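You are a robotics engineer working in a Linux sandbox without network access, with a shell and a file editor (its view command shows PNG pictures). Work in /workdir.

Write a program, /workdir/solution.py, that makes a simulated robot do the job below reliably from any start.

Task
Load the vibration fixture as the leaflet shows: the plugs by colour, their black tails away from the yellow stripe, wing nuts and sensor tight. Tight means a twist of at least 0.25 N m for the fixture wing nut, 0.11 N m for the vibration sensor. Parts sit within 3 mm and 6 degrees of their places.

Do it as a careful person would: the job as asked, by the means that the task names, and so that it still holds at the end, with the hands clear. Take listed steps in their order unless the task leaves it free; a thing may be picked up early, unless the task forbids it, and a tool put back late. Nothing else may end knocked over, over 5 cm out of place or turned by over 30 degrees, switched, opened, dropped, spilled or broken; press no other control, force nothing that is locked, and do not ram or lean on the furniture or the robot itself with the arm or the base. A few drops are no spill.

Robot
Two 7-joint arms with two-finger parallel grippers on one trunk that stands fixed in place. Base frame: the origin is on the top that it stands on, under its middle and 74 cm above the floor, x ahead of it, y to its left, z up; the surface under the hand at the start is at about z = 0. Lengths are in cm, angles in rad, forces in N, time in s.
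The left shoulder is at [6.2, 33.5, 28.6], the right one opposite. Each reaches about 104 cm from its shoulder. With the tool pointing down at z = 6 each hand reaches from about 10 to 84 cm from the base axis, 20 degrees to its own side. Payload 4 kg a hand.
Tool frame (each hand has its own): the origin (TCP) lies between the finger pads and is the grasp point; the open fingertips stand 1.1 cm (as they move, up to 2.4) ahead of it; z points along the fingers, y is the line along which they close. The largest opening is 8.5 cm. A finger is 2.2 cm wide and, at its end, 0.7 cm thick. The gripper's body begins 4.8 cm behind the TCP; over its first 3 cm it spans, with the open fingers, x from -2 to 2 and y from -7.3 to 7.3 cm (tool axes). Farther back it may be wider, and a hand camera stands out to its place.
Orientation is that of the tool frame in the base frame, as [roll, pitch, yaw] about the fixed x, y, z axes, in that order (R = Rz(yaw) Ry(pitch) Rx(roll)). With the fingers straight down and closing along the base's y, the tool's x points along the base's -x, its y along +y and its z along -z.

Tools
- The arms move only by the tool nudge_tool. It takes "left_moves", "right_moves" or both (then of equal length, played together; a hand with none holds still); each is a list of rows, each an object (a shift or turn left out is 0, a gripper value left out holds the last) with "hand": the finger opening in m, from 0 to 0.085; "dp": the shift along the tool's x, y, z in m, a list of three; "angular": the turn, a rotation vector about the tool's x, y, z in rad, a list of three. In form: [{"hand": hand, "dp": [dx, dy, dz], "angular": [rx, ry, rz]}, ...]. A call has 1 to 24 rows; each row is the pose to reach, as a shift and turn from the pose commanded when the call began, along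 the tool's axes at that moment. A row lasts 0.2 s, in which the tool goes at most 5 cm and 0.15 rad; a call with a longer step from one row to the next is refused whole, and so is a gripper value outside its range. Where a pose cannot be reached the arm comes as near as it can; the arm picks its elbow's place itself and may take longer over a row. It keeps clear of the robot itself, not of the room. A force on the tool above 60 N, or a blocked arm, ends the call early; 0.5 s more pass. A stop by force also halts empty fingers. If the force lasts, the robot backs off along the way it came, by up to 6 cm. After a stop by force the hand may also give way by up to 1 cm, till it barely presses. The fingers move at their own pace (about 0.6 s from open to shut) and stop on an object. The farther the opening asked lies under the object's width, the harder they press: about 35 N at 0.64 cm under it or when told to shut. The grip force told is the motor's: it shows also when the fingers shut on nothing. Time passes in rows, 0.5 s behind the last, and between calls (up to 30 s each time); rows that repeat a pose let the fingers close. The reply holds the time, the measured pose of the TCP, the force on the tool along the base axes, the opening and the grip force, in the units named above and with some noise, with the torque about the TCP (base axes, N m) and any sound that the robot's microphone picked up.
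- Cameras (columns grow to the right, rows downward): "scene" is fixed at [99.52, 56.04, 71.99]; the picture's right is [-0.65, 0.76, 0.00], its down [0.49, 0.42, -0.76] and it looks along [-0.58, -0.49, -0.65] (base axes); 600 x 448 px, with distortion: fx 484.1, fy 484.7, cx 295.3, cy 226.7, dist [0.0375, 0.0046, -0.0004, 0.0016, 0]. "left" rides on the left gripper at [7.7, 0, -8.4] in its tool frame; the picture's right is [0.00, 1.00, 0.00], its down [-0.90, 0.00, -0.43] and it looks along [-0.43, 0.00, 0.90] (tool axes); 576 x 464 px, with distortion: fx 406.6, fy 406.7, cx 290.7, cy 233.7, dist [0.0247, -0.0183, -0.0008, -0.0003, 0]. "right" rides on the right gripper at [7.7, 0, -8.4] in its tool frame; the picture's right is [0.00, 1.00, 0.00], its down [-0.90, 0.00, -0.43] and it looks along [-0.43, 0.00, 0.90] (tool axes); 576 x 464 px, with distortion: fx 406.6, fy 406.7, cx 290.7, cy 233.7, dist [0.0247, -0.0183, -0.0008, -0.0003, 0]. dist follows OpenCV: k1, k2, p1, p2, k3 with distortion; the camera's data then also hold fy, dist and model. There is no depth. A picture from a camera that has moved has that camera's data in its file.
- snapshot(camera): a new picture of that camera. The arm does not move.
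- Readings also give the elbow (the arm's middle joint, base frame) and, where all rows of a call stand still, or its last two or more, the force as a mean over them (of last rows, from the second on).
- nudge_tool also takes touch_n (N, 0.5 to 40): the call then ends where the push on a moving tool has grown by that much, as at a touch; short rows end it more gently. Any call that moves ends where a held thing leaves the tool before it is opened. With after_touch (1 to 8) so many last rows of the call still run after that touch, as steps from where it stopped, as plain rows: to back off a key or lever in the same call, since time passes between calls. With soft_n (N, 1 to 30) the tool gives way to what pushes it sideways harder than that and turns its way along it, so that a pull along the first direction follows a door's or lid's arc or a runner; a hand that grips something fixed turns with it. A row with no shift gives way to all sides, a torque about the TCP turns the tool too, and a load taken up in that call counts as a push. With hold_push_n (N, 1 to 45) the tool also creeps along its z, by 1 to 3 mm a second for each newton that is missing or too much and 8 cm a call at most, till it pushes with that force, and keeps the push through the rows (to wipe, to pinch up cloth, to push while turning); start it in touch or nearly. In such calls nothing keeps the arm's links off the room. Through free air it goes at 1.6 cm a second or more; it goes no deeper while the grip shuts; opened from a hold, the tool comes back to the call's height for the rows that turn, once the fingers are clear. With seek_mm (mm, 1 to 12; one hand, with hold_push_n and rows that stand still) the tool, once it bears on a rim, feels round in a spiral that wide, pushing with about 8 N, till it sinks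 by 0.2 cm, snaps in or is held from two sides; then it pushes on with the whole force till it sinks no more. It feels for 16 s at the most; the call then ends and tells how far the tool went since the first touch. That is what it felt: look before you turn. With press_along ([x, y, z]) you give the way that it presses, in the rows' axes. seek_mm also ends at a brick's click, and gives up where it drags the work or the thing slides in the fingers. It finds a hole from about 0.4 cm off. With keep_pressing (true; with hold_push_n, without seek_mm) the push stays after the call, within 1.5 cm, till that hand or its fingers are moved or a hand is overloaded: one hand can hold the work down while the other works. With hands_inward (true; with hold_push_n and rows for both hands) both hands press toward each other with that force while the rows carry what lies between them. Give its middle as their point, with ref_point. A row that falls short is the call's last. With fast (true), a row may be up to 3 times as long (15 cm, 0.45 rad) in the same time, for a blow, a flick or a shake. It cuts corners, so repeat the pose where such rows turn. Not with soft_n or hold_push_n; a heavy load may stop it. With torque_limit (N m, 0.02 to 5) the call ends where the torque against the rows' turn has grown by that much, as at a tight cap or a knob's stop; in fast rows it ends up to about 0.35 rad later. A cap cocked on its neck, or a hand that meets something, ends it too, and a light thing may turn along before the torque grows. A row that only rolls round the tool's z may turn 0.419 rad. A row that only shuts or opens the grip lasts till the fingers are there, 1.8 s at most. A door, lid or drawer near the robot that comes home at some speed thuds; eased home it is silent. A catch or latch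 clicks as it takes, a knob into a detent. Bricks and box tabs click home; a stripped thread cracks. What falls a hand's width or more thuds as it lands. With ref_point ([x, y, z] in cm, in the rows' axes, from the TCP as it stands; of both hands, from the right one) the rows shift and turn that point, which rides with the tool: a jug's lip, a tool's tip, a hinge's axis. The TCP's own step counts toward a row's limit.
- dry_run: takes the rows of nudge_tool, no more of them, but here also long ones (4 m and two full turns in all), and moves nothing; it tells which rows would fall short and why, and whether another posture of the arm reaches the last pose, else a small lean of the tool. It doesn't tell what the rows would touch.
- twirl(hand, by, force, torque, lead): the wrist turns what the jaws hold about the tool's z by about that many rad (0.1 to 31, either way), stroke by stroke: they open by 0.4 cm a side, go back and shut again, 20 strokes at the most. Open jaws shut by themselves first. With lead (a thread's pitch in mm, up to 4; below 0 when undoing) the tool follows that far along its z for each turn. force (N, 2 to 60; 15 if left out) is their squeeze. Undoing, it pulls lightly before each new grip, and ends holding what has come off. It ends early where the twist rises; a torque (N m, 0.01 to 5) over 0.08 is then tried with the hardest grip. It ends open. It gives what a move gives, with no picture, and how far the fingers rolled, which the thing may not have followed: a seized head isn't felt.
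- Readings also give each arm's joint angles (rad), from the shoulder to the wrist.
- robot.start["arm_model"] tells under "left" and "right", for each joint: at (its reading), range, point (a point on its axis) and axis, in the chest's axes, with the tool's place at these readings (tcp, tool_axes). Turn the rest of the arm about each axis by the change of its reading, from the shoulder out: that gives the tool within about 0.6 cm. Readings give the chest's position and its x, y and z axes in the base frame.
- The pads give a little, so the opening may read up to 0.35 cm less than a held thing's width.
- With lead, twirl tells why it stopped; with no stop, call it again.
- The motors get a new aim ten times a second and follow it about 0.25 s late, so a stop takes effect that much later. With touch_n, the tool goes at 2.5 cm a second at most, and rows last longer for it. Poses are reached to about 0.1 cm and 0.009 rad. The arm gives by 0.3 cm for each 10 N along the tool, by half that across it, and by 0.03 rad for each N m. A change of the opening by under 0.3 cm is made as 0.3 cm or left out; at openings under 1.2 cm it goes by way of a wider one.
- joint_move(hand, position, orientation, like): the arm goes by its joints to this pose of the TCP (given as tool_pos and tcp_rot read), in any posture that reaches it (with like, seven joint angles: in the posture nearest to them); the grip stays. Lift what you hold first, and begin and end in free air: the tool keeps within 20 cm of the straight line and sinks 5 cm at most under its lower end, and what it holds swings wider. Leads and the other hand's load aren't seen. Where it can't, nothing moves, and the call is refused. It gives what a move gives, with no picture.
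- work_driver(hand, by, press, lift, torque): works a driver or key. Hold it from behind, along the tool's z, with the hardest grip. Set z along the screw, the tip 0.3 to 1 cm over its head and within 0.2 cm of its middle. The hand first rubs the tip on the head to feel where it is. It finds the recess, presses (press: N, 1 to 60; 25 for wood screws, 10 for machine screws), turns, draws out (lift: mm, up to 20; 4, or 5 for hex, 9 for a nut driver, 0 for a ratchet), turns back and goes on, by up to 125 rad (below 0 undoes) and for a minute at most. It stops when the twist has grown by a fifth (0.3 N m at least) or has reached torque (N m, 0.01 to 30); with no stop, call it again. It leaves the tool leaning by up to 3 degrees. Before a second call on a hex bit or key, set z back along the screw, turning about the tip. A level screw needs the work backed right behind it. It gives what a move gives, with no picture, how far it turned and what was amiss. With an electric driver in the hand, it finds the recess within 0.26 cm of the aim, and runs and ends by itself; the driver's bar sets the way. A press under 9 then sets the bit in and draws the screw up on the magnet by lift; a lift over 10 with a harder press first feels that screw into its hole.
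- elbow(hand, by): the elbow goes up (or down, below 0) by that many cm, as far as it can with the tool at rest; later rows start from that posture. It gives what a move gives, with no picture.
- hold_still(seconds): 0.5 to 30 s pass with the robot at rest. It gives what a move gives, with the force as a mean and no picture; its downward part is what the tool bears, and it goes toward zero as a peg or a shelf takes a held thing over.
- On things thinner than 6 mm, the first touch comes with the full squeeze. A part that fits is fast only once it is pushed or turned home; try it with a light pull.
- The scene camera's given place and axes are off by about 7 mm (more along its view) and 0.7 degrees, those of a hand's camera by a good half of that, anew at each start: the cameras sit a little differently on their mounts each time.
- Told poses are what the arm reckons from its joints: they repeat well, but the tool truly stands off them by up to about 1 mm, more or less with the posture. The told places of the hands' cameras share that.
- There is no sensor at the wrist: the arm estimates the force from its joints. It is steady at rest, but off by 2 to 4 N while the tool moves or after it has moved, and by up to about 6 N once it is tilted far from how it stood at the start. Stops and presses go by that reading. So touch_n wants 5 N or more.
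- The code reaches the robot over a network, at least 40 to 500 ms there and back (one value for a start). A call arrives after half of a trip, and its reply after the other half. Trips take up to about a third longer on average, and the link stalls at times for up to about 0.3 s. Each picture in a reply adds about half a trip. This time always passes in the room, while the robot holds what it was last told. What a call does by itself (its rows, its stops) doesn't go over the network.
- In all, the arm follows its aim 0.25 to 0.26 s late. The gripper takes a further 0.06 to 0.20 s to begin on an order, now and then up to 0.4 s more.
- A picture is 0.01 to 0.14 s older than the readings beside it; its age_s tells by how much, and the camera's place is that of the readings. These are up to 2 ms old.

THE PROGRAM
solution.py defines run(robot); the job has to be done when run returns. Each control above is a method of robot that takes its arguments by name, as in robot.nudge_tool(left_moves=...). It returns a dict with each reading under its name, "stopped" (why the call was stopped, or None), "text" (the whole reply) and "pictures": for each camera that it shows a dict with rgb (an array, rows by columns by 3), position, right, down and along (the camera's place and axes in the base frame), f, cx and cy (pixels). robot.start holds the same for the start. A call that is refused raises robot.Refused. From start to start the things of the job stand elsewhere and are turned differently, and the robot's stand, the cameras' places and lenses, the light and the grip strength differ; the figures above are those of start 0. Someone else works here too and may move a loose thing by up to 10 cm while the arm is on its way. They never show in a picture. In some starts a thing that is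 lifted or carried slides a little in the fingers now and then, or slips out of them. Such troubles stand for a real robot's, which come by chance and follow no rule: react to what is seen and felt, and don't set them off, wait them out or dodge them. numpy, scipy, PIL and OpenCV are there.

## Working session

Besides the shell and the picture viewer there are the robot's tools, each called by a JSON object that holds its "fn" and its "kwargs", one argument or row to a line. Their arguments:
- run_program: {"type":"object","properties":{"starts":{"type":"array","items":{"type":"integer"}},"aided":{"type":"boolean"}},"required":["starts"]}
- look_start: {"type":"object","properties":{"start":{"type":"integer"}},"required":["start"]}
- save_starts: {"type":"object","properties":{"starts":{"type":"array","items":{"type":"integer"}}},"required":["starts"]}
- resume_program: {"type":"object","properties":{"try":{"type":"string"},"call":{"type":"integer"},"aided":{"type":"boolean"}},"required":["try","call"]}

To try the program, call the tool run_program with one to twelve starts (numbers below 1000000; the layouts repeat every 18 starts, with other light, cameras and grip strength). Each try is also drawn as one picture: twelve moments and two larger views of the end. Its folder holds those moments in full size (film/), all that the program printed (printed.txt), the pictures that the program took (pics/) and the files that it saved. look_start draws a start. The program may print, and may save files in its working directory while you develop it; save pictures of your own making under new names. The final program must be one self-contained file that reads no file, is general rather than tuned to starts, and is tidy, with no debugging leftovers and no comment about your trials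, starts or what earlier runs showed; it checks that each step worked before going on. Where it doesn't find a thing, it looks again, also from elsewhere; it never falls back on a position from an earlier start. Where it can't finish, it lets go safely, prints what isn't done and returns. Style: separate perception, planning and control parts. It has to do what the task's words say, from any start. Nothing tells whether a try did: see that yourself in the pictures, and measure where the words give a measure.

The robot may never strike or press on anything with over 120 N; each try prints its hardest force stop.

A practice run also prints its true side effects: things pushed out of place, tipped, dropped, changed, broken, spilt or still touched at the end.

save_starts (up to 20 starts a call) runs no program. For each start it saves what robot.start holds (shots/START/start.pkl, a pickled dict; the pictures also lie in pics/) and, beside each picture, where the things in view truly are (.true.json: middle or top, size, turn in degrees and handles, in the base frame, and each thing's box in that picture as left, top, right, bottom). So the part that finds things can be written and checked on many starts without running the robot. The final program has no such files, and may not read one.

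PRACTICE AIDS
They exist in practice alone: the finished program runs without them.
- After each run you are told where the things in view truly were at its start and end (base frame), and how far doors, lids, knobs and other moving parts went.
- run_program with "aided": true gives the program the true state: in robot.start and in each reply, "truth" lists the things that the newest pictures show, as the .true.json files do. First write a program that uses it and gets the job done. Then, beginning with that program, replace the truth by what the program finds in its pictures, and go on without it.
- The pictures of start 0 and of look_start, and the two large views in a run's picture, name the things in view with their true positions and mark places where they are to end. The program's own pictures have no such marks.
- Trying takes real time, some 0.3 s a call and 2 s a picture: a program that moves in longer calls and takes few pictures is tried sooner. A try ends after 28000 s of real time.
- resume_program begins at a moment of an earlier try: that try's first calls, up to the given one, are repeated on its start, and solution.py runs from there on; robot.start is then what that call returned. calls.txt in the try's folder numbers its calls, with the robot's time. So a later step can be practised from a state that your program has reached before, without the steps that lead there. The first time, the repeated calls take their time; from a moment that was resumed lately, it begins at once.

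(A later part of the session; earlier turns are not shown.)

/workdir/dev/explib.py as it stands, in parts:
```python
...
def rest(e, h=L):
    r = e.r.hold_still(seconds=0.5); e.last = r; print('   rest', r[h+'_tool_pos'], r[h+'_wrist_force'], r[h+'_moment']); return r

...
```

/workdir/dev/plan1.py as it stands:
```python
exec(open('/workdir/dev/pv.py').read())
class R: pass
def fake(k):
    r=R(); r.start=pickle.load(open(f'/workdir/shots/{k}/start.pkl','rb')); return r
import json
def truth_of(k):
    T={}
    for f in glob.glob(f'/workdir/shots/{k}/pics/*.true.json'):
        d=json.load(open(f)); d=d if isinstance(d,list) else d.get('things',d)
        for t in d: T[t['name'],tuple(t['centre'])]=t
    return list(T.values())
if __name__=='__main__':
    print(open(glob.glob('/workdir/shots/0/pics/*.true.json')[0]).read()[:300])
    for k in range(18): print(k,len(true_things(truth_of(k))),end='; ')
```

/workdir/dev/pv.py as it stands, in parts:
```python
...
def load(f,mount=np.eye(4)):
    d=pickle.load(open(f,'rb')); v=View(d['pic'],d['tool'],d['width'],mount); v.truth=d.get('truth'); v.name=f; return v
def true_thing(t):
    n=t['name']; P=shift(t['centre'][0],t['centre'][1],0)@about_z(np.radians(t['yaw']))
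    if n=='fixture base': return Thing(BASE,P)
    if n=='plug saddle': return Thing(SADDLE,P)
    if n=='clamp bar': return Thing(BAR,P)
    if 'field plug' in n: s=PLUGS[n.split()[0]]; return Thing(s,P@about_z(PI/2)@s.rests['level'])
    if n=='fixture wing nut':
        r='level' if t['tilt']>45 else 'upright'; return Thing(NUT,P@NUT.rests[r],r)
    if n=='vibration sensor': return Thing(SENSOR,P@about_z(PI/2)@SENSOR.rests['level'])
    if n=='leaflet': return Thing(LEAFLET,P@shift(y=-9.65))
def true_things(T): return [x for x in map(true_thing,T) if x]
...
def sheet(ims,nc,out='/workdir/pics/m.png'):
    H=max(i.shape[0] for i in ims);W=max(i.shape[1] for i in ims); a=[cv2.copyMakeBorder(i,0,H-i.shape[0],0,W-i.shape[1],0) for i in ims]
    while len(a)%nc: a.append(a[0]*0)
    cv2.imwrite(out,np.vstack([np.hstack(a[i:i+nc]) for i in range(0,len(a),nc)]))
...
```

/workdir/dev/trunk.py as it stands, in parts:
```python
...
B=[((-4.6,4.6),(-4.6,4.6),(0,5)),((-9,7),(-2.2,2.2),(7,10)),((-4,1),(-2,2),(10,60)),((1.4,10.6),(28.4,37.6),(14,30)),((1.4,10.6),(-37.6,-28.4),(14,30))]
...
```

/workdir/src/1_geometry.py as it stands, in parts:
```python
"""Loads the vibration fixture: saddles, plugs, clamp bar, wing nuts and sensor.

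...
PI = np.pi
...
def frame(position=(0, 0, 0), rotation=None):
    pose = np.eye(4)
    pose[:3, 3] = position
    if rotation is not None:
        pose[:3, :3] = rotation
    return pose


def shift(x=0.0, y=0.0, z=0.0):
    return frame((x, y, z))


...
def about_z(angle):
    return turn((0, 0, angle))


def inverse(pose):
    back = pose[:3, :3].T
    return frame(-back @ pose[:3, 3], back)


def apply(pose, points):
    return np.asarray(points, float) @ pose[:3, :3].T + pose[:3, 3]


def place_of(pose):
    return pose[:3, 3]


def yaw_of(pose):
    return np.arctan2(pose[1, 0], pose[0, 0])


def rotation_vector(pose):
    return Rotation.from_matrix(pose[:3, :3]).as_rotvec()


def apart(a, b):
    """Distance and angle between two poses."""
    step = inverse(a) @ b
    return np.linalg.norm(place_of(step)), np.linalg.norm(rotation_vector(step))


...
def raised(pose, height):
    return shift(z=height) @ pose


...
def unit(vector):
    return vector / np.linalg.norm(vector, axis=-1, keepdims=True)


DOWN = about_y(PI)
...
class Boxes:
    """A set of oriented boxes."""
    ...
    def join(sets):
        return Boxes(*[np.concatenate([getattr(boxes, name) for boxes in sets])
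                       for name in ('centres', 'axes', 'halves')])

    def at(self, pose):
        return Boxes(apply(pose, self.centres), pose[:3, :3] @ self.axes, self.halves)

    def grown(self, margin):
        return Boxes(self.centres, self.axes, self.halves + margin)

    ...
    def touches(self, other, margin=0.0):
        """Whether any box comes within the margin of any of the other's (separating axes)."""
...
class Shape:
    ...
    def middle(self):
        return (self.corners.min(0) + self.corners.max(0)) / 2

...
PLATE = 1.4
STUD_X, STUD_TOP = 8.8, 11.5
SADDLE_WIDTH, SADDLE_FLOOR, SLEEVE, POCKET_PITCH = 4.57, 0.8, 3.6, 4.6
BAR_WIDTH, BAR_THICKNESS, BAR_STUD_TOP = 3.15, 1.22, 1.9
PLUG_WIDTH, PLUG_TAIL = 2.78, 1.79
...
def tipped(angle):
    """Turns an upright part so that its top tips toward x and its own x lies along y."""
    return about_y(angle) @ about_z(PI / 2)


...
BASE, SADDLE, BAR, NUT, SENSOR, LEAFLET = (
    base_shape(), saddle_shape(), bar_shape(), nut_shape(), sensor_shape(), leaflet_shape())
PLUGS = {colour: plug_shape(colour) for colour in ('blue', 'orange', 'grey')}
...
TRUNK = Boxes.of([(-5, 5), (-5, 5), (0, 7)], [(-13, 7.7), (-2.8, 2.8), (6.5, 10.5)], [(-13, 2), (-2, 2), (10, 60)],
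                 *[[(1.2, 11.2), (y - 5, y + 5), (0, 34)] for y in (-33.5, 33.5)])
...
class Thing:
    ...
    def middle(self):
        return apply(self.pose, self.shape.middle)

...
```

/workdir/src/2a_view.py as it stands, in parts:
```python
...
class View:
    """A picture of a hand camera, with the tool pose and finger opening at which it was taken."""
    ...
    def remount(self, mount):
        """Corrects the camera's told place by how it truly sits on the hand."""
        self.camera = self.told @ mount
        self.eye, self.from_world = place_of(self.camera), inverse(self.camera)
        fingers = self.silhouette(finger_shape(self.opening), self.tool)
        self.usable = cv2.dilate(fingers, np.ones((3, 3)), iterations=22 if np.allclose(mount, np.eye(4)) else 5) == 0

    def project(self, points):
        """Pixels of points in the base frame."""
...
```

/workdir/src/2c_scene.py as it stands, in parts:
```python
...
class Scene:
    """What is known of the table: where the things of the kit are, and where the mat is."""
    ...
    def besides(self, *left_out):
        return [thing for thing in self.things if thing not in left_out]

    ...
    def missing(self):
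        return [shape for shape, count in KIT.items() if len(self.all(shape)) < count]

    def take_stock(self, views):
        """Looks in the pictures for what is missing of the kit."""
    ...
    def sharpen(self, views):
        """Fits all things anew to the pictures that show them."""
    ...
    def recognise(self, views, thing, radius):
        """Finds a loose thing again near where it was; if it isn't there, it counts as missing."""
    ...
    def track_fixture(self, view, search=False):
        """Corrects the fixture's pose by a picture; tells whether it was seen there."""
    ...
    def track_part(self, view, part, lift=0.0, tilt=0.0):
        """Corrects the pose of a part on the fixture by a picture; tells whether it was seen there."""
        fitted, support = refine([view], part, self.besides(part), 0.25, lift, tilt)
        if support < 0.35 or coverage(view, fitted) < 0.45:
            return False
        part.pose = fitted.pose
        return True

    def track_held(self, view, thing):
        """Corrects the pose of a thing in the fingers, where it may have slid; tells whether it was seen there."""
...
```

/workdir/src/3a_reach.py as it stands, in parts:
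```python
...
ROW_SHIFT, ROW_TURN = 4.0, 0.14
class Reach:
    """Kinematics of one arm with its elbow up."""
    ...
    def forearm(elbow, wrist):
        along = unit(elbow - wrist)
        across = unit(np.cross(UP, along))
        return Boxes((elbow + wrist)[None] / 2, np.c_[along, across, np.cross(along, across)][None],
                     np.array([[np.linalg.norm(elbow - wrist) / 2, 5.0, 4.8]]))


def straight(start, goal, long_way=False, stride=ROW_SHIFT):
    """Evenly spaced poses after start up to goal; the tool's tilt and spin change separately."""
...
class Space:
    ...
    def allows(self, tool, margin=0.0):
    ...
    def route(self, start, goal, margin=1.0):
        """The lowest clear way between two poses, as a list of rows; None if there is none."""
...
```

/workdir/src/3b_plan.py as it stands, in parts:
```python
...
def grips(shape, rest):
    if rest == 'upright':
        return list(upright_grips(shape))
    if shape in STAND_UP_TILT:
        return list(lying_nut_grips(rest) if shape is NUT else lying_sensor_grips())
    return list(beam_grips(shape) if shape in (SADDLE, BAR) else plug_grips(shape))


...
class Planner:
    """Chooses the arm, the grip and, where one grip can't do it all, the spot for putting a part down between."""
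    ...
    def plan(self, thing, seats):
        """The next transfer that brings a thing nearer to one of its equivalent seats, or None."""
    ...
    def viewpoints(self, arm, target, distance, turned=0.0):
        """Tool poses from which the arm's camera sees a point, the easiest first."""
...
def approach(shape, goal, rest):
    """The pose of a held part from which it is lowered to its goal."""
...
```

```bash
cd /workdir; cat > src/4a_arm.py <<'E'
# ======================================================================================
# Control
# ======================================================================================

class Trouble(Exception):
    """A step did not work."""


class Slipped(Trouble):
    """What the hand held has left it."""


class Arm:
    """One arm with its gripper and camera; keeps track of the commanded pose (its aim)."""

    def __init__(self, robot, side):
        self.robot, self.side = robot, side
        self.reach = Reach(robot.start, side)
        self.reply = robot.start
        self.aim = self.pose
        self.mount = np.eye(4)
        self.load, self.holds = None, None

    def reading(self, name):
        return np.array(self.reply[f'{self.side}_{name}'], float)

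    @property
    def pose(self):
        return frame(self.reading('tool_pos'), Rotation.from_euler('xyz', self.reading('tcp_rot')).as_matrix())

    @property
    def width(self):
        return float(self.reading('width'))

    def accept(self, reply, goal):
        """Takes note of a move's reply; returns why the move ended short of its goal, or None."""
        self.reply, stopped = reply, reply['stopped']
        distance, angle = apart(goal, self.pose)
        if not stopped and (distance > 0.5 or angle > 0.06):
            stopped = 'fell short'
        self.aim = self.pose if stopped else goal
        if self.load is not None:
            self.load.pose = self.aim @ self.holds
            if 'left the tool' in (stopped or ''):
                raise Slipped(f'the {self.load.shape.name} slipped out of the fingers')
        return stopped

    def play(self, steps, goal, opening, **options):
        """One call of rows, each a shift and a rotation vector from the present aim."""
        rows = [{'dp': (np.array(way) / 100).tolist(), 'angular': [float(part) for part in spin]} for way, spin in steps]
        if opening is not None:
            rows[0]['hand'] = float(np.clip(opening, 0, 8.5)) / 100
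        return self.accept(self.robot.nudge_tool(**{f'{self.side}_moves': rows}, **options), goal)

    def follow(self, poses, opening=None, **options):
        """Moves through the poses; returns why it stopped early, or None."""
        for first in range(0, len(poses), 24):
            part = poses[first:first + 24]
            steps = [inverse(self.aim) @ pose for pose in part]
            stopped = self.play([(place_of(step), rotation_vector(step)) for step in steps], part[-1], opening, **options)
            if stopped:
                return stopped
        return None

    def move(self, goal, opening=None, stride=ROW_SHIFT):
        return self.follow(straight(self.aim, goal, stride=stride), opening)

    def feel(self, goal, force=6.0):
        """Moves slowly toward the goal till it touches something; returns how much of the way is left."""
        start = self.aim
        poses = straight(start, goal, stride=0.5)
        stopped = self.follow(poses, touch_n=force)
        way = place_of(goal) - place_of(start)
        left = (place_of(goal) - place_of(self.aim)) @ unit(way)
        if stopped and "row's line" in stopped:
            self.aim = frame(-left * unit(way)) @ goal
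        return left

    def roll(self, angle, step, sink=0.0, **options):
        """Turns about the tool's axis while sinking along it."""
        count = int(np.ceil(abs(angle) / step))
        steps = [((0, 0, sink * k), (0, 0, angle * k)) for k in np.arange(1, count + 1) / count]
        return self.play(steps, self.aim @ shift(z=sink) @ about_z(angle), None, **options)

    def grip(self, opening):
        self.follow([self.aim] * 2, opening)

    def release(self, opening):
        self.load = None
        self.grip(opening)

    def swing_to(self, goal):
        """Goes by the joints to a pose in free air, ending with the elbow up."""
        return self.accept(self.robot.joint_move(
            hand=self.side, position=place_of(goal).tolist(), like=self.reach.posture(goal)[0].tolist(),
            orientation=Rotation.from_matrix(goal[:3, :3]).as_euler('xyz').tolist()), goal)

    def raise_elbow(self):
        posture = self.reach.posture(self.aim)
        if posture is not None and posture[1][2] - self.reading('elbow')[2] > 3:
            self.accept(self.robot.elbow(hand=self.side, by=float(posture[1][2] - self.reading('elbow')[2])), self.aim)

    def look(self):
        """A picture with the arm at rest."""
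        self.follow([self.aim])
        return View(self.robot.snapshot(camera=self.side)['pictures'][self.side], self.pose, self.width, self.mount)


E
cat > src/4b_work.py <<'E'
SURVEY = {'left': [(72, 16), (54, 28), (42, 8), (24, 26), (18, 2)],
          'right': [(20, -22), (30, -50), (42, -28), (66, -6)]}
SAFE_HEIGHT = 38.0


@dataclass
class Thread:
    """How a part is screwed on: how far it sinks onto its stud, the strokes, and the twists at which to stop."""
    entry: float
    pitch: float
    opening: float
    stop_twist: float
    proof_twist: float


THREADS = {NUT: Thread(entry=0.8, pitch=0.125, opening=4.6, stop_twist=0.5, proof_twist=0.4),
           SENSOR: Thread(entry=0.3, pitch=0.08, opening=3.3, stop_twist=0.25, proof_twist=0.22)}


class Worker:
    """The skills of the two arms: looking round, picking, putting down, mounting and screwing."""

    def __init__(self, robot):
        self.robot = robot
        self.arms = [Arm(robot, 'left'), Arm(robot, 'right')]
        self.scene = Scene()
        self.planner = Planner(self.scene, self.arms)
        self.active = None

    # Moving about

    def rest_pose(self, arm):
        outward = np.sign(arm.reach.shoulder[1])
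        return shift(30, 55 * outward, 42) @ about_z(PI + 0.73 * outward) @ DOWN

    def clear_away(self):
        """Takes both hands up and out of the way."""
        for arm in self.arms:
            arm.move(raised(arm.aim, max(42 - arm.aim[2, 3], 0)))
            arm.swing_to(self.rest_pose(arm))

    def park(self):
        if self.active is not None:
            self.travel(self.active, self.rest_pose(self.active), 8.5)
            self.active = None

    def travel(self, arm, goal, opening=None):
        """Brings an arm to a pose by a clear way, after parking the other."""
        if arm is not self.active:
            self.park()
            self.active = arm
        for _ in range(3):
            space = self.planner.space(arm, max(arm.width, opening or 0), arm.load, arm.holds)
            poses = space.route(arm.aim, goal)
            stopped = arm.follow(poses, opening) if poses else 'no clear way'
            if not stopped:
                arm.raise_elbow()
                return
            arm.move(raised(arm.aim, max(SAFE_HEIGHT - arm.aim[2, 3], 0)))
            above = [raised(goal, height - goal[2, 3]) for height in (SAFE_HEIGHT, 32, 26)]
            for pose in [pose for pose in above if space.allows(pose, 3.0)][:1]:
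                arm.swing_to(pose)
        raise Trouble(f'the {arm.side} arm could not get to its place: {stopped}')

    # Looking round

    def view_of(self, arm, target, distance, turned=0.0):
        for tool in self.planner.viewpoints(arm, np.r_[target[:2], 0], distance, turned)[:1]:
            self.travel(arm, tool, None if arm.load else 8.5)
            return [arm.look()]
        return []

    def survey(self, round_number):
        """Pictures of the whole table; each further round looks from other places."""
        offset = np.array([(0, 0), (7, 7), (-7, -7)][round_number % 3])
        views = {arm: [view for spot in SURVEY[arm.side] for view in self.view_of(arm, spot + offset, 50, round_number)]
                 for arm in self.arms}
        self.scene.take_stock(sum(views.values(), []))
        return views

    def get_bearings(self):
        """Finds the kit, and how each camera sits on its hand."""
        views = {arm: [] for arm in self.arms}
        for round_number in range(3):
            for arm, more in self.survey(round_number).items():
                views[arm] += more
            if not self.scene.missing():
                break
        if {BASE, LEAFLET} & set(self.scene.missing()):
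            raise Trouble('the fixture base or the leaflet was not found')
        for arm in reversed(self.arms):
            self.calibrate(arm)
            for view in views[arm]:
                view.remount(arm.mount)
        self.scene.sharpen(sum(views.values(), []))

    def calibrate(self, arm):
        base, space = self.scene.base, self.planner.space(arm, 8.5)
        inward = np.arctan2(*(arm.reach.shoulder - base.middle)[1::-1])
        views = []
        for yaw, height, aside in ((-2, 24, 0), (0, 26, 7), (0, 24, 0), (0, 26, -7), (1, 17, 0), (2, 24, 0)):
            tool = raised(frame(place_of(base.pose)), height) @ about_z(inward + yaw) @ DOWN @ shift(y=aside)
            if space.allows(tool, 1.0):
                self.travel(arm, tool, 8.5)
                views.append(arm.look())
        support = 0.0
        if len(views) > 3:
            arm.mount, support = calibrate(views, base, self.scene.besides(base))
        if support < 0.5:
            raise Trouble(f'the {arm.side} camera could not be calibrated on the fixture base')

    def search(self, arm, near):
        """Looks for what is missing, first around a point and then all over the table."""
        for distance, turned in ((32, 0.0), (45, 1.6)):
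            if self.scene.missing():
                self.scene.take_stock(self.view_of(arm, near, distance, turned))
        for round_number in range(3):
            if self.scene.missing():
                self.survey(round_number)

    def inspect(self, arm, thing):
        """Measures a loose thing from the hand's present pose; searches for it if it isn't there."""
        views = [arm.look()]
        if thing.shape is NUT:
            space = self.planner.space(arm, arm.width)
            for tool in [tool for tool in (arm.aim @ shift(y=4), arm.aim @ shift(y=-4)) if space.allows(tool, 0.5)][:1]:
                arm.move(tool)
                views.append(arm.look())
        if self.scene.recognise(views, thing, 3.0):
            return True
        self.search(arm, thing.middle)
        return False

    # Picking and putting down

    def pick(self, transfer):
        """Grips a thing from the hover above it and lifts it; tells whether it is in the hand."""
        arm, grip, thing, tool = transfer.arm, transfer.grip, transfer.thing, transfer.pick
        self.travel(arm, tool @ shift(z=-3.2), grip.opening)
        if grip.by_tips:
            reached = 0.3 < arm.feel(raised(tool, -0.9)) < 1.1
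            arm.move(raised(arm.aim, -0.02))
        else:
            reached = arm.feel(tool) < 0.25
        if reached:
            arm.grip(grip.width - 0.6 if grip.by_tips else 0)
        if reached and -0.3 < arm.width - grip.width < 0.35:
            arm.load, arm.holds = thing, grip.holds if grip.by_tips else inverse(arm.aim) @ thing.pose
            arm.move(raised(arm.aim, 3), stride=1.5)
            return True
        thing.failed_grips.append(grip.name)
        arm.grip(grip.opening)
        arm.move(transfer.hover)
        return False

    def put_down(self, transfer):
        """Sets what the hand holds on the mat, lets go and backs off."""
        arm, thing, grip = transfer.arm, transfer.thing, transfer.grip
        back = inverse(arm.holds)
        self.travel(arm, approach(thing.shape, transfer.goal, transfer.rest) @ back)
        arm.feel(raised(transfer.goal, -0.8) @ back, 5.0)
        arm.release(grip.opening + 0.6)
        arm.move(raised(arm.aim, 5))
        floor = shift(*thing.middle[:2]) @ about_z(yaw_of(transfer.goal @ inverse(tipped(0) if thing.shape in STAND_UP_TILT and transfer.rest == 'level' else np.eye(4))))
        thing.pose, thing.rest, thing.failed_grips = floor @ thing.shape.rests[transfer.rest], transfer.rest, []

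    # Mounting

    def sight(self, transfer, seat):
        """Carries the part over its seat, and measures the fixture and the part's place in the fingers."""
        arm, thing = transfer.arm, transfer.thing
        for _ in range(3):
            self.travel(arm, approach(thing.shape, seat(), None) @ inverse(arm.holds))
            view = arm.look()
            thing.pose = view.tool @ arm.holds
            if not self.scene.track_held(view, thing):
                raise Trouble(f'the {thing.shape.name} is not seen in the fingers')
            arm.holds = inverse(view.tool) @ thing.pose
            if self.scene.track_fixture(view):
                return view
            for far_view in self.view_of(arm, self.scene.base.middle, 45):
                self.scene.track_fixture(far_view, search=True)
        raise Trouble('the fixture is not seen where it was')

    def align(self, arm, pose, points):
        """Brings the held part to a pose, trying again till the arm's readings put the given points of it there."""
        tool = pose @ inverse(arm.holds)
        for attempt in range(5):
            arm.follow(straight(arm.aim, tool, stride=1.0) + [tool])
            miss = apply(arm.pose @ arm.holds, points) - apply(pose, points)
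            if np.linalg.norm(miss[:, :2], axis=1).max() < 0.05 + 0.005 * attempt:
                return
            arm.move(raised(tool, 0.5))

    def slide_on(self, arm, seat):
        """Lowers a saddle or the bar over both studs; tells whether it got down to its seat."""
        holes, back = [(-STUD_X, 0, 0), (STUD_X, 0, 0)], inverse(arm.holds)
        for x, y, yaw in ((0, 0, 0), (0.12, 0, 0), (-0.12, 0, 0), (0, 0.12, 0), (0, -0.12, 0), (0, 0, 0.013), (0, 0, -0.013)):
            trial = seat @ shift(x, y) @ about_z(yaw)
            self.align(arm, raised(trial, STUD_TOP + 0.5 - seat[2, 3]), holes)
            for force in (6.0, 10.0, 14.0):
                arm.feel(raised(trial, -0.5) @ back, force)
                height = arm.load.pose[2, 3]
                if height < seat[2, 3] + 0.3:
                    return True
                if height > STUD_TOP - 0.5:
                    break
        return False

    def lay_in(self, arm, seat):
        """Lowers a plug into its pocket; tells whether it got down to the pocket's floor."""
        for along in (0, 0.15, -0.15):
            trial = seat @ shift(along)
            self.align(arm, raised(trial, 1.3), [(0, 0, 0)])
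            if arm.feel(raised(trial, -0.03) @ inverse(arm.holds), 5.0) < 0.2:
                return True
        return False

    def start_on(self, arm, seat, stud_top):
        """Sets a nut or the sensor on its stud; tells whether the stud went into it."""
        entered = seat[2, 3] + THREADS[arm.load.shape].entry
        ring = [(0.13 * np.cos(angle), 0.13 * np.sin(angle)) for angle in np.arange(6) * PI / 3]
        for x, y in [(0, 0)] + ring:
            trial = seat @ shift(x, y)
            self.align(arm, raised(trial, stud_top + 0.6 - seat[2, 3]), [(0, 0, 0)])
            left = arm.feel(raised(trial, entered - 0.5 - seat[2, 3]) @ inverse(arm.holds))
            if left > 0.1 and arm.load.pose[2, 3] < (entered + stud_top) / 2:
                return True
        return False

    def screw_down(self, arm, seat):
        """Turns a started part by half turns till it is tight, then proves that with a fresh grip."""
        thread, holds = THREADS[arm.load.shape], arm.holds
        arm.load = None
        arm.move(raised(arm.aim, 0.1))
        start, lowest = arm.aim, (seat @ inverse(holds))[2, 3]
        centred = frame(np.r_[place_of(arm.pose @ holds)[:2], start[2, 3]], start[:3, :3])
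        expected = int(2 * thread.entry / thread.pitch)
        for stroke in range(expected + 10):
            stopped = arm.roll(PI, 0.4 if stroke < expected - 3 else 0.2, min(thread.pitch / 2, arm.aim[2, 3] - lowest),
                               torque_limit=thread.stop_twist)
            arm.grip(thread.opening)
            if stopped:
                arm.grip(0)
                if arm.roll(0.7, 0.06, torque_limit=thread.proof_twist):
                    arm.grip(thread.opening)
                    return True
                arm.grip(thread.opening)
                continue
            arm.roll(-PI, 0.4)
            arm.move(raised(centred, arm.aim[2, 3] - start[2, 3]))
            arm.grip(0)
        arm.grip(thread.opening)
        return False


E
cat > src/5_job.py <<'E'
# ======================================================================================
# The job
# ======================================================================================

# As the leaflet shows them: with the yellow stripe in front, from left to right.
PLUG_ROWS = (('blue', 'orange', 'grey'), ('grey', 'blue', 'orange'))


@dataclass(eq=False)
class Task:
    """One part to mount: its seat is given in the frame of the part that carries it, in all equivalent turns."""
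    name: str
    shape: Shape
    carrier: object  # the task whose part carries this one; None for the base
    seat: np.ndarray
    turns: int
    part: Thing = None


def leaflet_steps():
    """The leaflet's steps in their order, each a list of tasks that may be done in any order."""
    steps = []
    for layer, (level, colours) in enumerate(zip(('lower', 'upper'), PLUG_ROWS)):
        saddle = Task(f'{level} saddle', SADDLE, None, shift(z=PLATE + layer * SLEEVE), 2)
        steps += [[saddle], [
            Task(f'{level} {colour} plug', PLUGS[colour], saddle,
                 shift(slot * POCKET_PITCH, 0, SADDLE_FLOOR + PLUG_WIDTH / 2) @ about_z(PI / 2), 1)
            for slot, colour in enumerate(colours, -1)]]
    bar = Task('clamp bar', BAR, None, shift(z=PLATE + 2 * SLEEVE), 2)
    nuts = [Task(f'{side} wing nut', NUT, None, shift(x, 0, bar.seat[2, 3] + BAR_THICKNESS), 12)
            for side, x in (('left', -STUD_X), ('right', STUD_X))]
    return steps + [[bar], nuts, [Task('vibration sensor', SENSOR, bar, shift(z=BAR_THICKNESS), 12)]]


class Job(Worker):
    """Works through the leaflet, checking each part before going on to the next."""

    def __init__(self, robot):
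        super().__init__(robot)
        self.steps = leaflet_steps()
        self.inspected = None

    def undone(self):
        return [task for step in self.steps for task in step if task.part is None]

    def seats(self, task):
        carrier = task.carrier.part if task.carrier else self.scene.base
        return [carrier.pose @ task.seat @ about_z(2 * PI * k / task.turns) for k in range(task.turns)]

    def next_transfer(self, tasks):
        for task in tasks:
            loose = [thing for thing in self.scene.all(task.shape) if not thing.mounted]
            for things in ([thing for thing in loose if thing is self.current], loose):
                transfers = list(filter(None, (self.planner.plan(thing, self.seats(task)) for thing in things)))
                if transfers:
                    return task, min(transfers, key=lambda transfer: transfer.cost)
        raise Trouble(f'no way was found to take the {tasks[0].name} to its seat')

    def do_all(self):
        self.clear_away()
        self.get_bearings()
        for step in self.steps:
            self.do_step(step)

    def do_step(self, step):
        self.current = None
        for _ in range(24 * len(step)):
            tasks = [task for task in step if task.part is None]
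            if not tasks:
                return
            task, transfer = self.next_transfer(tasks)
            arm, self.current = transfer.arm, transfer.thing
            try:
                if self.inspected != (arm, transfer.thing) or apart(arm.aim, transfer.hover)[0] > 7:
                    self.travel(arm, transfer.hover, transfer.grip.opening)
                    self.inspected = (arm, transfer.thing) if self.inspect(arm, transfer.thing) else None
                    continue
                self.inspected = None
                if self.pick(transfer):
                    self.put_down(transfer) if transfer.rest else self.mount(task, transfer)
            except Slipped:
                self.scene.things.remove(transfer.thing)
                arm.release(transfer.grip.opening + 0.6)
                self.search(arm, transfer.thing.middle)
        raise Trouble(f'the {tasks[0].name} could not be mounted')

    def mount(self, task, transfer):
        arm, thing = transfer.arm, transfer.thing
        turn_number = np.argmin([apart(seat, transfer.goal)[1] for seat in self.seats(task)])
        view = self.sight(transfer, lambda: self.seats(task)[turn_number])
        if task.carrier:
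            self.scene.track_part(view, task.carrier.part)
        seat = self.seats(task)[turn_number]
        if thing.shape in THREADS:
            stud_top = STUD_TOP if thing.shape is NUT else seat[2, 3] + BAR_STUD_TOP - BAR_THICKNESS
            done = self.start_on(arm, seat, stud_top) and self.screw_down(arm, seat)
            thing.pose = frame(place_of(seat), (arm.aim @ arm.holds)[:3, :3])
        else:
            done = self.slide_on(arm, seat) if thing.shape in (SADDLE, BAR) else self.lay_in(arm, seat)
            if done:
                arm.release(transfer.grip.opening)
                thing.pose = seat
        if not done:
            raise Trouble(f'the {task.name} did not go onto its seat')
        arm.move(raised(arm.aim, 7))
        view = arm.look()
        self.scene.track_fixture(view)
        if not self.scene.track_part(view, thing):
            raise Trouble(f'the {task.name} is not seen on its seat')
        if thing.shape is SADDLE and turn_number:
            thing.pose = thing.pose @ about_z(PI)
        thing.mounted, task.part = True, thing


def run(robot):
    job = Job(robot)
    try:
        job.do_all()
    except (Trouble, robot.Refused) as trouble:
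        print(f'Stopped: {trouble}. Not done: {", ".join(task.name for task in job.undone())}.')
    job.park()
E
cat > dev/plan2.py <<'E'
__name__='x'
exec(open('/workdir/dev/plan1.py').read())
for k in map(int,sys.argv[1:]):
    r=fake(k); j=Job(r); T=true_things(truth_of(k)); sc=j.scene; sc.things=T; t0=time.time()
    rng=np.random.default_rng(k)
    P=sc.ground.points; lf=sc.all(LEAFLET)[0]
    m=(P[...,0]>3)&(P[...,0]<88)&(P[...,1]<40)&(P[...,1]>(-58 if abs(lf.middle[0])>55 and k in(11,14,15) else -38)); loc=apply(inverse(lf.pose),P)
    sc.ground.mat[:]=m&~((abs(loc[...,0])<24)&(loc[...,1]>0))
    for a in j.arms: a.aim=j.rest_pose(a)
    line=f'{k}:'
    for step in j.steps:
        j.current=None
        for n in range(12):
            tasks=[t for t in step if t.part is None]
            if not tasks: break
            try: task,tr=j.next_transfer(tasks)
            except Trouble as e: line+=f' FAIL({tasks[0].name})'; t=[t for t in sc.all(tasks[0].shape) if not t.mounted][0]; t.pose=j.seats(tasks[0])[0]; t.mounted=True; tasks[0].part=t; continue
            j.current=th=tr.thing
            for a in j.arms: a.aim=j.rest_pose(a)
            tr.arm.aim=raised(tr.place,8)
            line+=f" {task.name.split()[-1][:3]}{tr.arm.side[0].upper()}{'' if not tr.rest else '>'+tr.rest[:2]}:{tr.cost:.1f}"
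            if tr.rest:
                if tr.rest=='upright' and th.rest!='upright': th.pose=shift(*tr.goal[:2,3])@about_z(np.arctan2(-tr.goal[0,1],tr.goal[1,1]) if th.shape is SENSOR and 0 else np.arctan2(tr.goal[1,0],tr.goal[0,0]))
                else: th.pose=tr.goal
                th.rest=tr.rest
            else: th.pose=j.seats(task)[0] if th.shape is SADDLE else tr.goal; th.mounted=True; task.part=th
    print(line,f'{time.time()-t0:.0f}s',flush=True)
E
(python dev/plan2.py 0 2 4 6 8 10 12 14 16 > /tmp/a.txt 2>&1 &); python dev/plan2.py 1 3 5 7 9 11 13 15 17; sleep 10; cat /tmp/a.txt
```

```text
1: sadL:1.8 pluL:1.9 pluR:2.4 pluL:2.2 sadL:1.7 pluR:3.1 pluR:2.7 pluL:2.5 barR:3.1 nutL>up:1.8 nutL:2.4 nutL>up:1.9 nutL:2.4 senL>le:6.1 senR>up:2.8 senL:2.4 4s
3: sadL:1.7 pluR:1.7 pluL:1.7 pluR:1.7 sadR:2.3 pluR:3.1 pluR:3.1 pluR:2.2 barR:2.5 nutL>up:1.9 nutL>up:8.4 nutL:2.6 nutL>up:3.2 nutL>up:8.0 nutR:3.0 senL>le:6.2 senR>up:3.1 senL:2.4 4s
5: sadR:2.1 pluR:1.7 pluR:1.8 pluL:2.1 sadL:1.4 pluR:1.7 pluL:1.9 pluL:2.8 barR:2.1 nutL>up:2.3 nutL:2.4 nutR>up:2.7 nutL:3.3 senR>up:2.9 senL:2.4 3s
7: sadL:1.7 pluR:1.7 pluL:1.7 pluR:1.9 sadL:1.3 pluL:1.7 pluR:2.6 FAIL(upper grey plug) barR:2.2 nutL>up:1.8 nutR:3.2 nutL>up:6.7 nutR:2.4 senL>le:6.3 senR>up:4.3 senL:2.4 5s
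9: sadL:1.7 pluR:1.7 pluR:1.7 pluR:1.7 sadL:1.4 pluR:2.2 pluR:1.9 pluL:2.2 barR:2.1 nutL>le:6.4 nutL>up:2.0 nutL:2.7 nutL>le:8.4 nutL>up:2.0 nutR:3.2 senL>le:6.2 senR>up:3.9 senL:2.4 5s
11: sadL:2.9 pluL:1.9 pluL:3.2 pluR:4.1 sadR:2.7 pluR:2.6 pluR:3.2 pluL>le:5.9 pluL:2.3 barL:1.8 nutL:2.4 nutR>up:2.7 FAIL(right wing nut) senR>up:4.5 senL:2.6 6s
13: sadL>le:6.7 sadL:1.7 pluR:2.0 pluL:1.9 pluL:1.7 FAIL(upper saddle) pluR:1.8 pluL:2.7 pluL:2.6 barR:1.7 nutL>up:1.9 nutL:2.4 nutL>up:2.8 nutL:2.4 senL>le:6.2 senL>up:2.4 senL:2.4 4s
15: sadR:2.0 pluR:3.2 pluR:1.9 pluL:2.1 sadL>le:5.4 sadR:1.0 pluL:2.3 pluL:2.0 pluL:1.7 barR:2.1 nutR>up:3.0 nutR:2.4 nutR>up:3.2 nutR:2.4 senL>up:2.7 senL:2.4 4s
17: sadL:1.7 pluR:2.1 pluR:1.7 pluR:1.7 sadL:1.4 pluL:1.9 pluL:2.5 pluL:1.9 barR:1.8 nutL>up:2.5 nutL:3.5 nutR>le:6.9 nutR>up:4.1 nutR:2.5 senR>up:3.5 senL:2.4 4s
0: sadL:2.0 pluR:2.0 pluR:1.8 pluL:1.9 sadL:1.1 pluR>le:5.5 pluR:1.3 pluL:1.9 FAIL(upper blue plug) barR:1.7 nutL>up:2.0 nutL:2.4 nutR>up:3.8 nutL:2.4 senL>up:3.0 senL:2.4 5s
2: sadL:2.1 pluL:2.5 pluR:1.8 pluR:1.9 sadR:2.0 pluL:1.9 pluL:2.7 pluR:2.1 barR:2.1 nutR>le:6.1 nutL>up:3.8 nutL>up:7.7 nutL:2.2 nutL>up:4.5 nutR:3.1 senR>up:3.5 senL:2.4 5s
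4: sadL:1.7 pluR:1.7 pluR:1.7 pluR:1.9 sadR>le:6.9 sadR:1.0 pluR:2.2 pluL:2.2 pluL:1.7 barL:1.7 nutR>up:3.9 nutL:2.4 nutL>le:8.4 nutL>up:1.9 nutR:3.1 senL>le:6.2 senR>up:3.9 senL:2.4 5s
6: sadL:1.7 pluR:1.7 pluR:1.7 pluL:1.7 sadL:1.8 pluL:2.2 pluR:2.2 pluL:1.7 barL:1.7 nutL>up:2.0 nutL:2.4 FAIL(right wing nut) senL>le:6.2 senL>up:2.5 senL:2.4 4s
8: sadL:1.7 pluL:1.9 pluR:1.9 pluR:2.0 sadL:1.0 pluL:3.2 pluR:1.9 pluR:1.7 barR:1.8 nutL>up:1.8 nutL:3.4 nutL>up:1.8 nutL:2.4 senL>up:2.5 senL:2.4 3s
10: sadL:1.7 pluL:2.1 pluR:1.7 pluL:1.9 sadR:1.4 pluR:3.0 pluL:2.7 pluR:1.8 barR:2.1 nutL>up:2.0 nutL>up:7.2 nutL:1.8 nutL>up:4.3 nutR:2.4 senL>le:6.2 senR>up:3.2 senL:2.4 5s
12: sadL:1.7 pluL:2.3 pluR:1.7 pluL:1.9 sadL:1.7 pluR:2.9 pluR:2.0 pluL:1.9 barR:2.1 nutL>up:2.6 nutL:3.5 nutR>up:3.4 nutL:2.4 senL>up:2.4 senL:2.4 3s
14: sadR:1.9 pluL:2.6 pluL:1.9 pluR:3.3 sadR:1.0 pluL:3.7 pluR:3.7 pluL:3.2 barR:1.7 nutL:2.4 nutR>up:2.9 FAIL(right wing nut) senL>le:6.2 senR>up:4.2 senL:2.4 5s
16: sadL:1.7 pluL:1.9 pluR:1.7 pluR:1.7 sadL:1.0 pluR:2.6 pluL:3.2 pluL:1.9 barR:1.7 nutL>up:1.9 nutL:2.4 nutL>up:2.0 nutL:2.4 senL>up:2.4 senL:2.4 3s
```

```bash
cd /workdir; cat > dev/plan3.py <<'E'
__name__='x'
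exec(open('/workdir/dev/plan1.py').read())
import collections
def why(space,tool,names,margin):
    p=space.reach.posture(tool)
    if p is None: return 'reach'
    hand=Boxes.join([space.hand.at(tool).grown(.25),Reach.forearm(*p[1:]),space.fingers.at(tool)])
    if hand.lowest()[:7].min()<.5+margin: return 'floor'
    for n,b in names:
        for i in range(len(hand.centres)):
            h=Boxes(hand.centres[i:i+1],hand.axes[i:i+1],hand.halves[i:i+1])
            for jx in range(len(b.centres)):
                if h.touches(Boxes(b.centres[jx:jx+1],b.axes[jx:jx+1],b.halves[jx:jx+1]),margin): return f'{n}{jx}/h{i}'
    return 'ok'
def setup(k):
    r=fake(k); j=Job(r); j.scene.things=true_things(truth_of(k)); return j
def names(j,t): return [('trunk',TRUNK)]+[(o.shape.name,o.boxes) for o in j.scene.besides(t)]
for k,S,xy in ((0,PLUGS['blue'],(9,-2)),(7,PLUGS['grey'],(9,0)),(13,SADDLE,(80,10)),(6,NUT,(41,2))):
    j=setup(k); t=min(j.scene.all(S),key=lambda t:np.linalg.norm(t.middle[:2]-xy)); print(k,t.middle,yaw_of(t.floor),j.scene.base.middle,yaw_of(j.scene.base.pose))
    if 'plug' in S.name: j.scene.things=[o for o in j.scene.things if o is t or 'plug' not in o.shape.name]
    for a in j.arms:
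        print('  ',a.side,dict(collections.Counter(why(j.planner.space(a,g.opening,t),t.floor@g.tool,names(j,t),.2) for g in grips(S,t.rest))))
for k in (11,14,15):
    j=setup(k); b=j.scene.base
    for x in (-8.8,8.8):
        for a in j.arms:
            sp=j.planner.space(a,4.6); print(k,apply(b.pose,(x,0,0)),a.side,[why(sp,b.pose@shift(x,0,12.4)@about_z(y)@DOWN,names(j,None),.05) for y in np.arange(12)*PI/6])
E
python dev/plan3.py
```

```text
0 [ 9.8  -2.2   1.39] 1.6929693744344996 [44.9  12.6   5.75] 0.05235987755982989
   left {'trunk0/h0': 11, 'trunk1/h0': 6, 'reach': 17}
   right {'trunk0/h0': 14, 'trunk1/h0': 8, 'reach': 12}
7 [9.4  0.2  1.39] -1.5533430342749535 [45.6   2.    5.75] -3.07177948351002
   left {'reach': 12, 'trunk1/h0': 8, 'trunk0/h0': 14}
   right {'trunk0/h0': 9, 'trunk1/h0': 6, 'reach': 19}
13 [85.1   2.9   1.78] -3.01941960595019 [49.7  18.5   5.75] 0.24434609527920614
   left {'reach': 74, 'ok': 10}
   right {'reach': 74, 'ok': 10}
6 [41.4    1.6    0.845] 1.2915436464758039 [45.3  17.3   5.75] 1.117010721276371
   left {'base1/h3': 3, 'ok': 9}
   right {'base1/h3': 3, 'ok': 9}
11 [29.039 -9.562  0.   ] left ['ok', 'ok', 'ok', 'ok', 'ok', 'ok', 'ok', 'ok', 'ok', 'ok', 'ok', 'ok']
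11 [29.039 -9.562  0.   ] right ['ok', 'ok', 'ok', 'ok', 'ok', 'ok', 'reach', 'ok', 'ok', 'ok', 'ok', 'ok']
11 [ 15.361 -20.638   0.   ] left ['ok', 'ok', 'reach', 'ok', 'ok', 'ok', 'trunk3/h3', 'trunk3/h3', 'ok', 'ok', 'ok', 'ok']
11 [ 15.361 -20.638   0.   ] right ['reach', 'reach', 'reach', 'reach', 'reach', 'reach', 'reach', 'reach', 'reach', 'reach', 'reach', 'reach']
14 [28.352 -4.32   0.   ] left ['ok', 'ok', 'ok', 'ok', 'reach', 'ok', 'ok', 'ok', 'ok', 'ok', 'ok', 'ok']
14 [28.352 -4.32   0.   ] right ['ok', 'ok', 'ok', 'ok', 'ok', 'ok', 'ok', 'ok', 'reach', 'ok', 'ok', 'ok']
14 [10.848 -2.48   0.   ] left ['ok', 'ok', 'ok', 'ok', 'trunk1/h7', 'trunk2/h3', 'trunk2/h3', 'trunk2/h4', 'ok', 'ok', 'trunk1/h9', 'ok']
14 [10.848 -2.48   0.   ] right ['ok', 'ok', 'ok', 'ok', 'trunk1/h7', 'trunk2/h3', 'trunk2/h3', 'trunk2/h4', 'ok', 'reach', 'trunk1/h9', 'ok']
15 [13.059  7.595  0.   ] left ['ok', 'ok', 'ok', 'ok', 'ok', 'ok', 'ok', 'ok', 'ok', 'ok', 'ok', 'ok']
15 [13.059  7.595  0.   ] right ['ok', 'ok', 'ok', 'ok', 'ok', 'ok', 'ok', 'ok', 'ok', 'ok', 'ok', 'ok']
15 [28.741 -0.395  0.   ] left ['ok', 'ok', 'ok', 'ok', 'ok', 'ok', 'ok', 'ok', 'ok', 'ok', 'ok', 'reach']
15 [28.741 -0.395  0.   ] right ['ok', 'ok', 'ok', 'reach', 'ok', 'ok', 'ok', 'ok', 'ok', 'ok', 'ok', 'ok']
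```

```bash
cd /workdir; cat dev/trunk.py | head -30; cat > dev/trunk2.py <<'E'
exec(open('/workdir/dev/pv.py').read())
M=pickle.load(open('dev/mounts3.pkl','rb')); ims=[]
def boxes_on(im,v,B,sc):
    for c,a,h in zip(B.centres,B.axes,B.halves):
        P=np.array([c+a@(h*s) for s in itertools.product((-1,1),repeat=3)])
        for i in range(8):
            for j in (1,2,4):
                if not i&j:
                    u=v.project(np.linspace(P[i],P[i|j],8))*sc; cv2.polylines(im,[u.astype(np.int32)],False,(0,255,255),1)
for k,side,n in ((14,'left','cal2'),(14,'right','cal0'),(14,'right','cal3'),(11,'left','cal1'),(11,'left','cal2'),(0,'left','survey2')):
    v=load(f'runs/020_start{k}/{side}_{n}.pkl',M[k,side][0]); im=np.clip(255*(v.rgb[...,::-1]/255)**.6,0,255).astype(np.uint8).copy(); boxes_on(im,v,TRUNK,1); ims.append(im)
sheet(ims,3)
E
python dev/trunk2.py
```

```text
import pickle,numpy as np,cv2,itertools
def proj(p,P):
    R=np.array([p['right'],p['down'],p['along']]); c=(P-p['position'])@R.T
    return np.c_[p['f']*c[:,0]/c[:,2]+p['cx'],p['f']*c[:,1]/c[:,2]+p['cy']]
B=[((-4.6,4.6),(-4.6,4.6),(0,5)),((-9,7),(-2.2,2.2),(7,10)),((-4,1),(-2,2),(10,60)),((1.4,10.6),(28.4,37.6),(14,30)),((1.4,10.6),(-37.6,-28.4),(14,30))]
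out=[]
for k,(x0,y0,x1,y1) in [(11,(60,0,330,330)),(14,(330,118,600,448)),(15,(150,118,420,448)),(0,(300,0,570,330))]:
    p=pickle.load(open(f'shots/{k}/start.pkl','rb'))['pictures']['scene']
    im=cv2.resize((255*(p['rgb'][y0:y1,x0:x1,::-1]/255)**.7).astype(np.uint8),None,fx=2.4,fy=2.4,interpolation=cv2.INTER_CUBIC)
    for b in B:
        V=np.array(list(itertools.product(*b)),float); u=((proj(p,V)-[x0,y0])*2.4).astype(int)
        for i in range(8):
            for m in (1,2,4):
                if not i&m: cv2.line(im,tuple(u[i].tolist()),tuple(u[i|m].tolist()),(255,0,255),1)
    out.append(im)
cv2.imwrite('pics/m.png',np.vstack([np.hstack(out[:2]),np.hstack(out[2:])]))
```

View /workdir/pics/m.png

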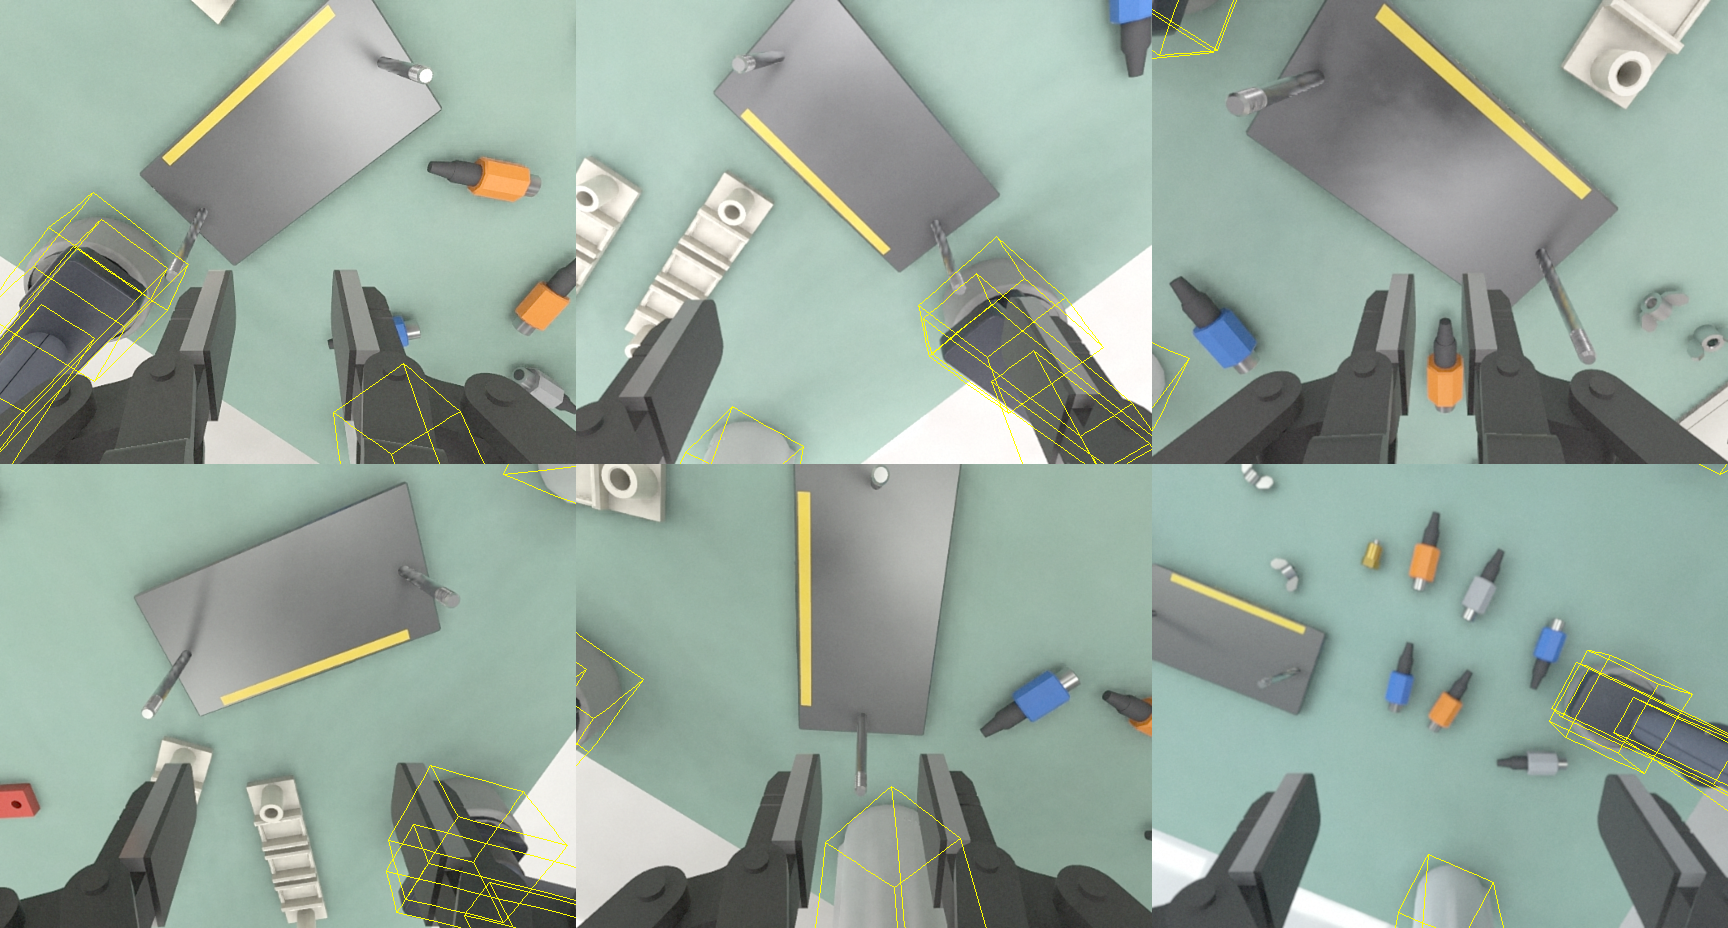

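{"fn": "save_starts", "kwargs": {
  "starts": [32,50,68,29,47,25,43,31]
}}

```text
shots/32: start.pkl, pics/000_scene.true.json, pics/000_right.true.json, pics/000_left.true.json
shots/50: start.pkl, pics/000_scene.true.json, pics/000_right.true.json, pics/000_left.true.json
shots/68: start.pkl, pics/000_scene.true.json, pics/000_right.true.json, pics/000_left.true.json
shots/29: start.pkl, pics/000_scene.true.json, pics/000_right.true.json, pics/000_left.true.json
shots/47: start.pkl, pics/000_scene.true.json, pics/000_right.true.json, pics/000_left.true.json
shots/25: start.pkl, pics/000_scene.true.json, pics/000_right.true.json, pics/000_left.true.json
shots/43: start.pkl, pics/000_scene.true.json, pics/000_right.true.json, pics/000_left.true.json
shots/31: start.pkl, pics/000_scene.true.json, pics/000_right.true.json, pics/000_left.true.json
```

```bash
cd /workdir; cat > dev/trunk3.py <<'E'
__name__='x'
exec(open('/workdir/dev/plan1.py').read())
from scipy.optimize import least_squares
M=pickle.load(open('dev/mounts3.pkl','rb'))
V=[load(f'runs/020_start{k}/{side}_{n}.pkl',M[k,side][0]) for k,side,n in ((14,'left','cal2'),(14,'right','cal0'),(0,'left','survey2'))]
for px in ([(80,251),(365,345),(414,248)],[(139,291),(425,301),(435,207)]):
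    r=least_squares(lambda p:np.concatenate([v.project(p[None])[0]-u for v,u in zip(V,px)]),[6,0,9.]); print(r.x,r.fun)
for ks in ((14,32,50,68),(11,29,47),(7,25,43),(13,31)):
    for k in ks:
        T=truth_of(k); print(k,[(t['name'][:9],t['centre'][:2],t['yaw']) for t in T if 'base' in t['name'] or 'bar' in t['name'] or 'sensor' in t['name']],fake(k).start['chest position'])
print(fake(0).start['arm_model']['left']['range'])
E
python dev/trunk3.py
```

```text
[7.069 2.322 9.606] [ 1.856 -0.19  -0.783  0.961  1.351  1.727]
[ 5.981 -2.501  8.141] [ 3.807  1.508 -6.398  0.052  7.63   3.004]
14 [('fixture b', [19.6, -3.4], 174.0), ('clamp bar', [48.3, 22.3], 39.0), ('vibration', [40.3, -14.2], -107.0)] [0.01, 0.02, 28.57]
32 [('fixture b', [19.6, -3.4], 174.0), ('clamp bar', [48.3, 22.3], 39.0), ('vibration', [40.3, -14.2], -107.0)] [-0.0, -0.01, 28.59]
50 [('fixture b', [19.6, -3.4], 174.0), ('clamp bar', [48.3, 22.3], 39.0), ('vibration', [40.3, -14.2], -107.0)] [-0.02, 0.01, 28.59]
68 [('fixture b', [19.6, -3.4], 174.0), ('clamp bar', [48.3, 22.3], 39.0), ('vibration', [40.3, -14.2], -107.0)] [0.01, 0.01, 28.59]
11 [('fixture b', [22.2, -15.1], -141.0), ('clamp bar', [49.5, 13.8], -158.0), ('vibration', [45.0, -25.8], 31.0)] [-0.01, 0.01, 28.59]
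29 [('fixture b', [22.2, -15.1], -141.0), ('clamp bar', [49.5, 13.8], -158.0), ('vibration', [45.0, -25.8], 31.0)] [-0.01, 0.01, 28.6]
47 [('fixture b', [22.2, -15.1], -141.0), ('clamp bar', [49.5, 13.8], -158.0), ('vibration', [45.0, -25.8], 31.0)] [-0.0, 0.0, 28.58]
7 [('fixture b', [45.6, 2.0], -176.0), ('clamp bar', [77.0, -6.3], 172.0), ('vibration', [29.8, -4.7], 142.0)] [-0.0, -0.01, 28.57]
25 [('fixture b', [45.6, 2.0], -176.0), ('clamp bar', [77.0, -6.3], 172.0), ('vibration', [29.8, -4.7], 142.0)] [0.0, 0.02, 28.58]
43 [('fixture b', [45.6, 2.0], -176.0), ('clamp bar', [77.0, -6.3], 172.0), ('vibration', [29.8, -4.7], 142.0)] [-0.0, 0.02, 28.58]
13 [('fixture b', [49.7, 18.5], 14.0), ('clamp bar', [68.8, -9.2], -19.0), ('vibration', [48.7, -10.5], 171.0)] [0.01, 0.0, 28.58]
31 [('fixture b', [49.7, 18.5], 14.0), ('clamp bar', [68.8, -9.2], -19.0), ('vibration', [48.7, -10.5], 171.0)] [-0.01, 0.0, 28.58]
[[-3.05433, 3.05433], [-2.19911, 2.19911], [-3.05433, 3.05433], [0.03491, 2.53073], [-3.05433, 3.05433], [-2.04204, 2.04204], [-3.05433, 3.05433]]
```

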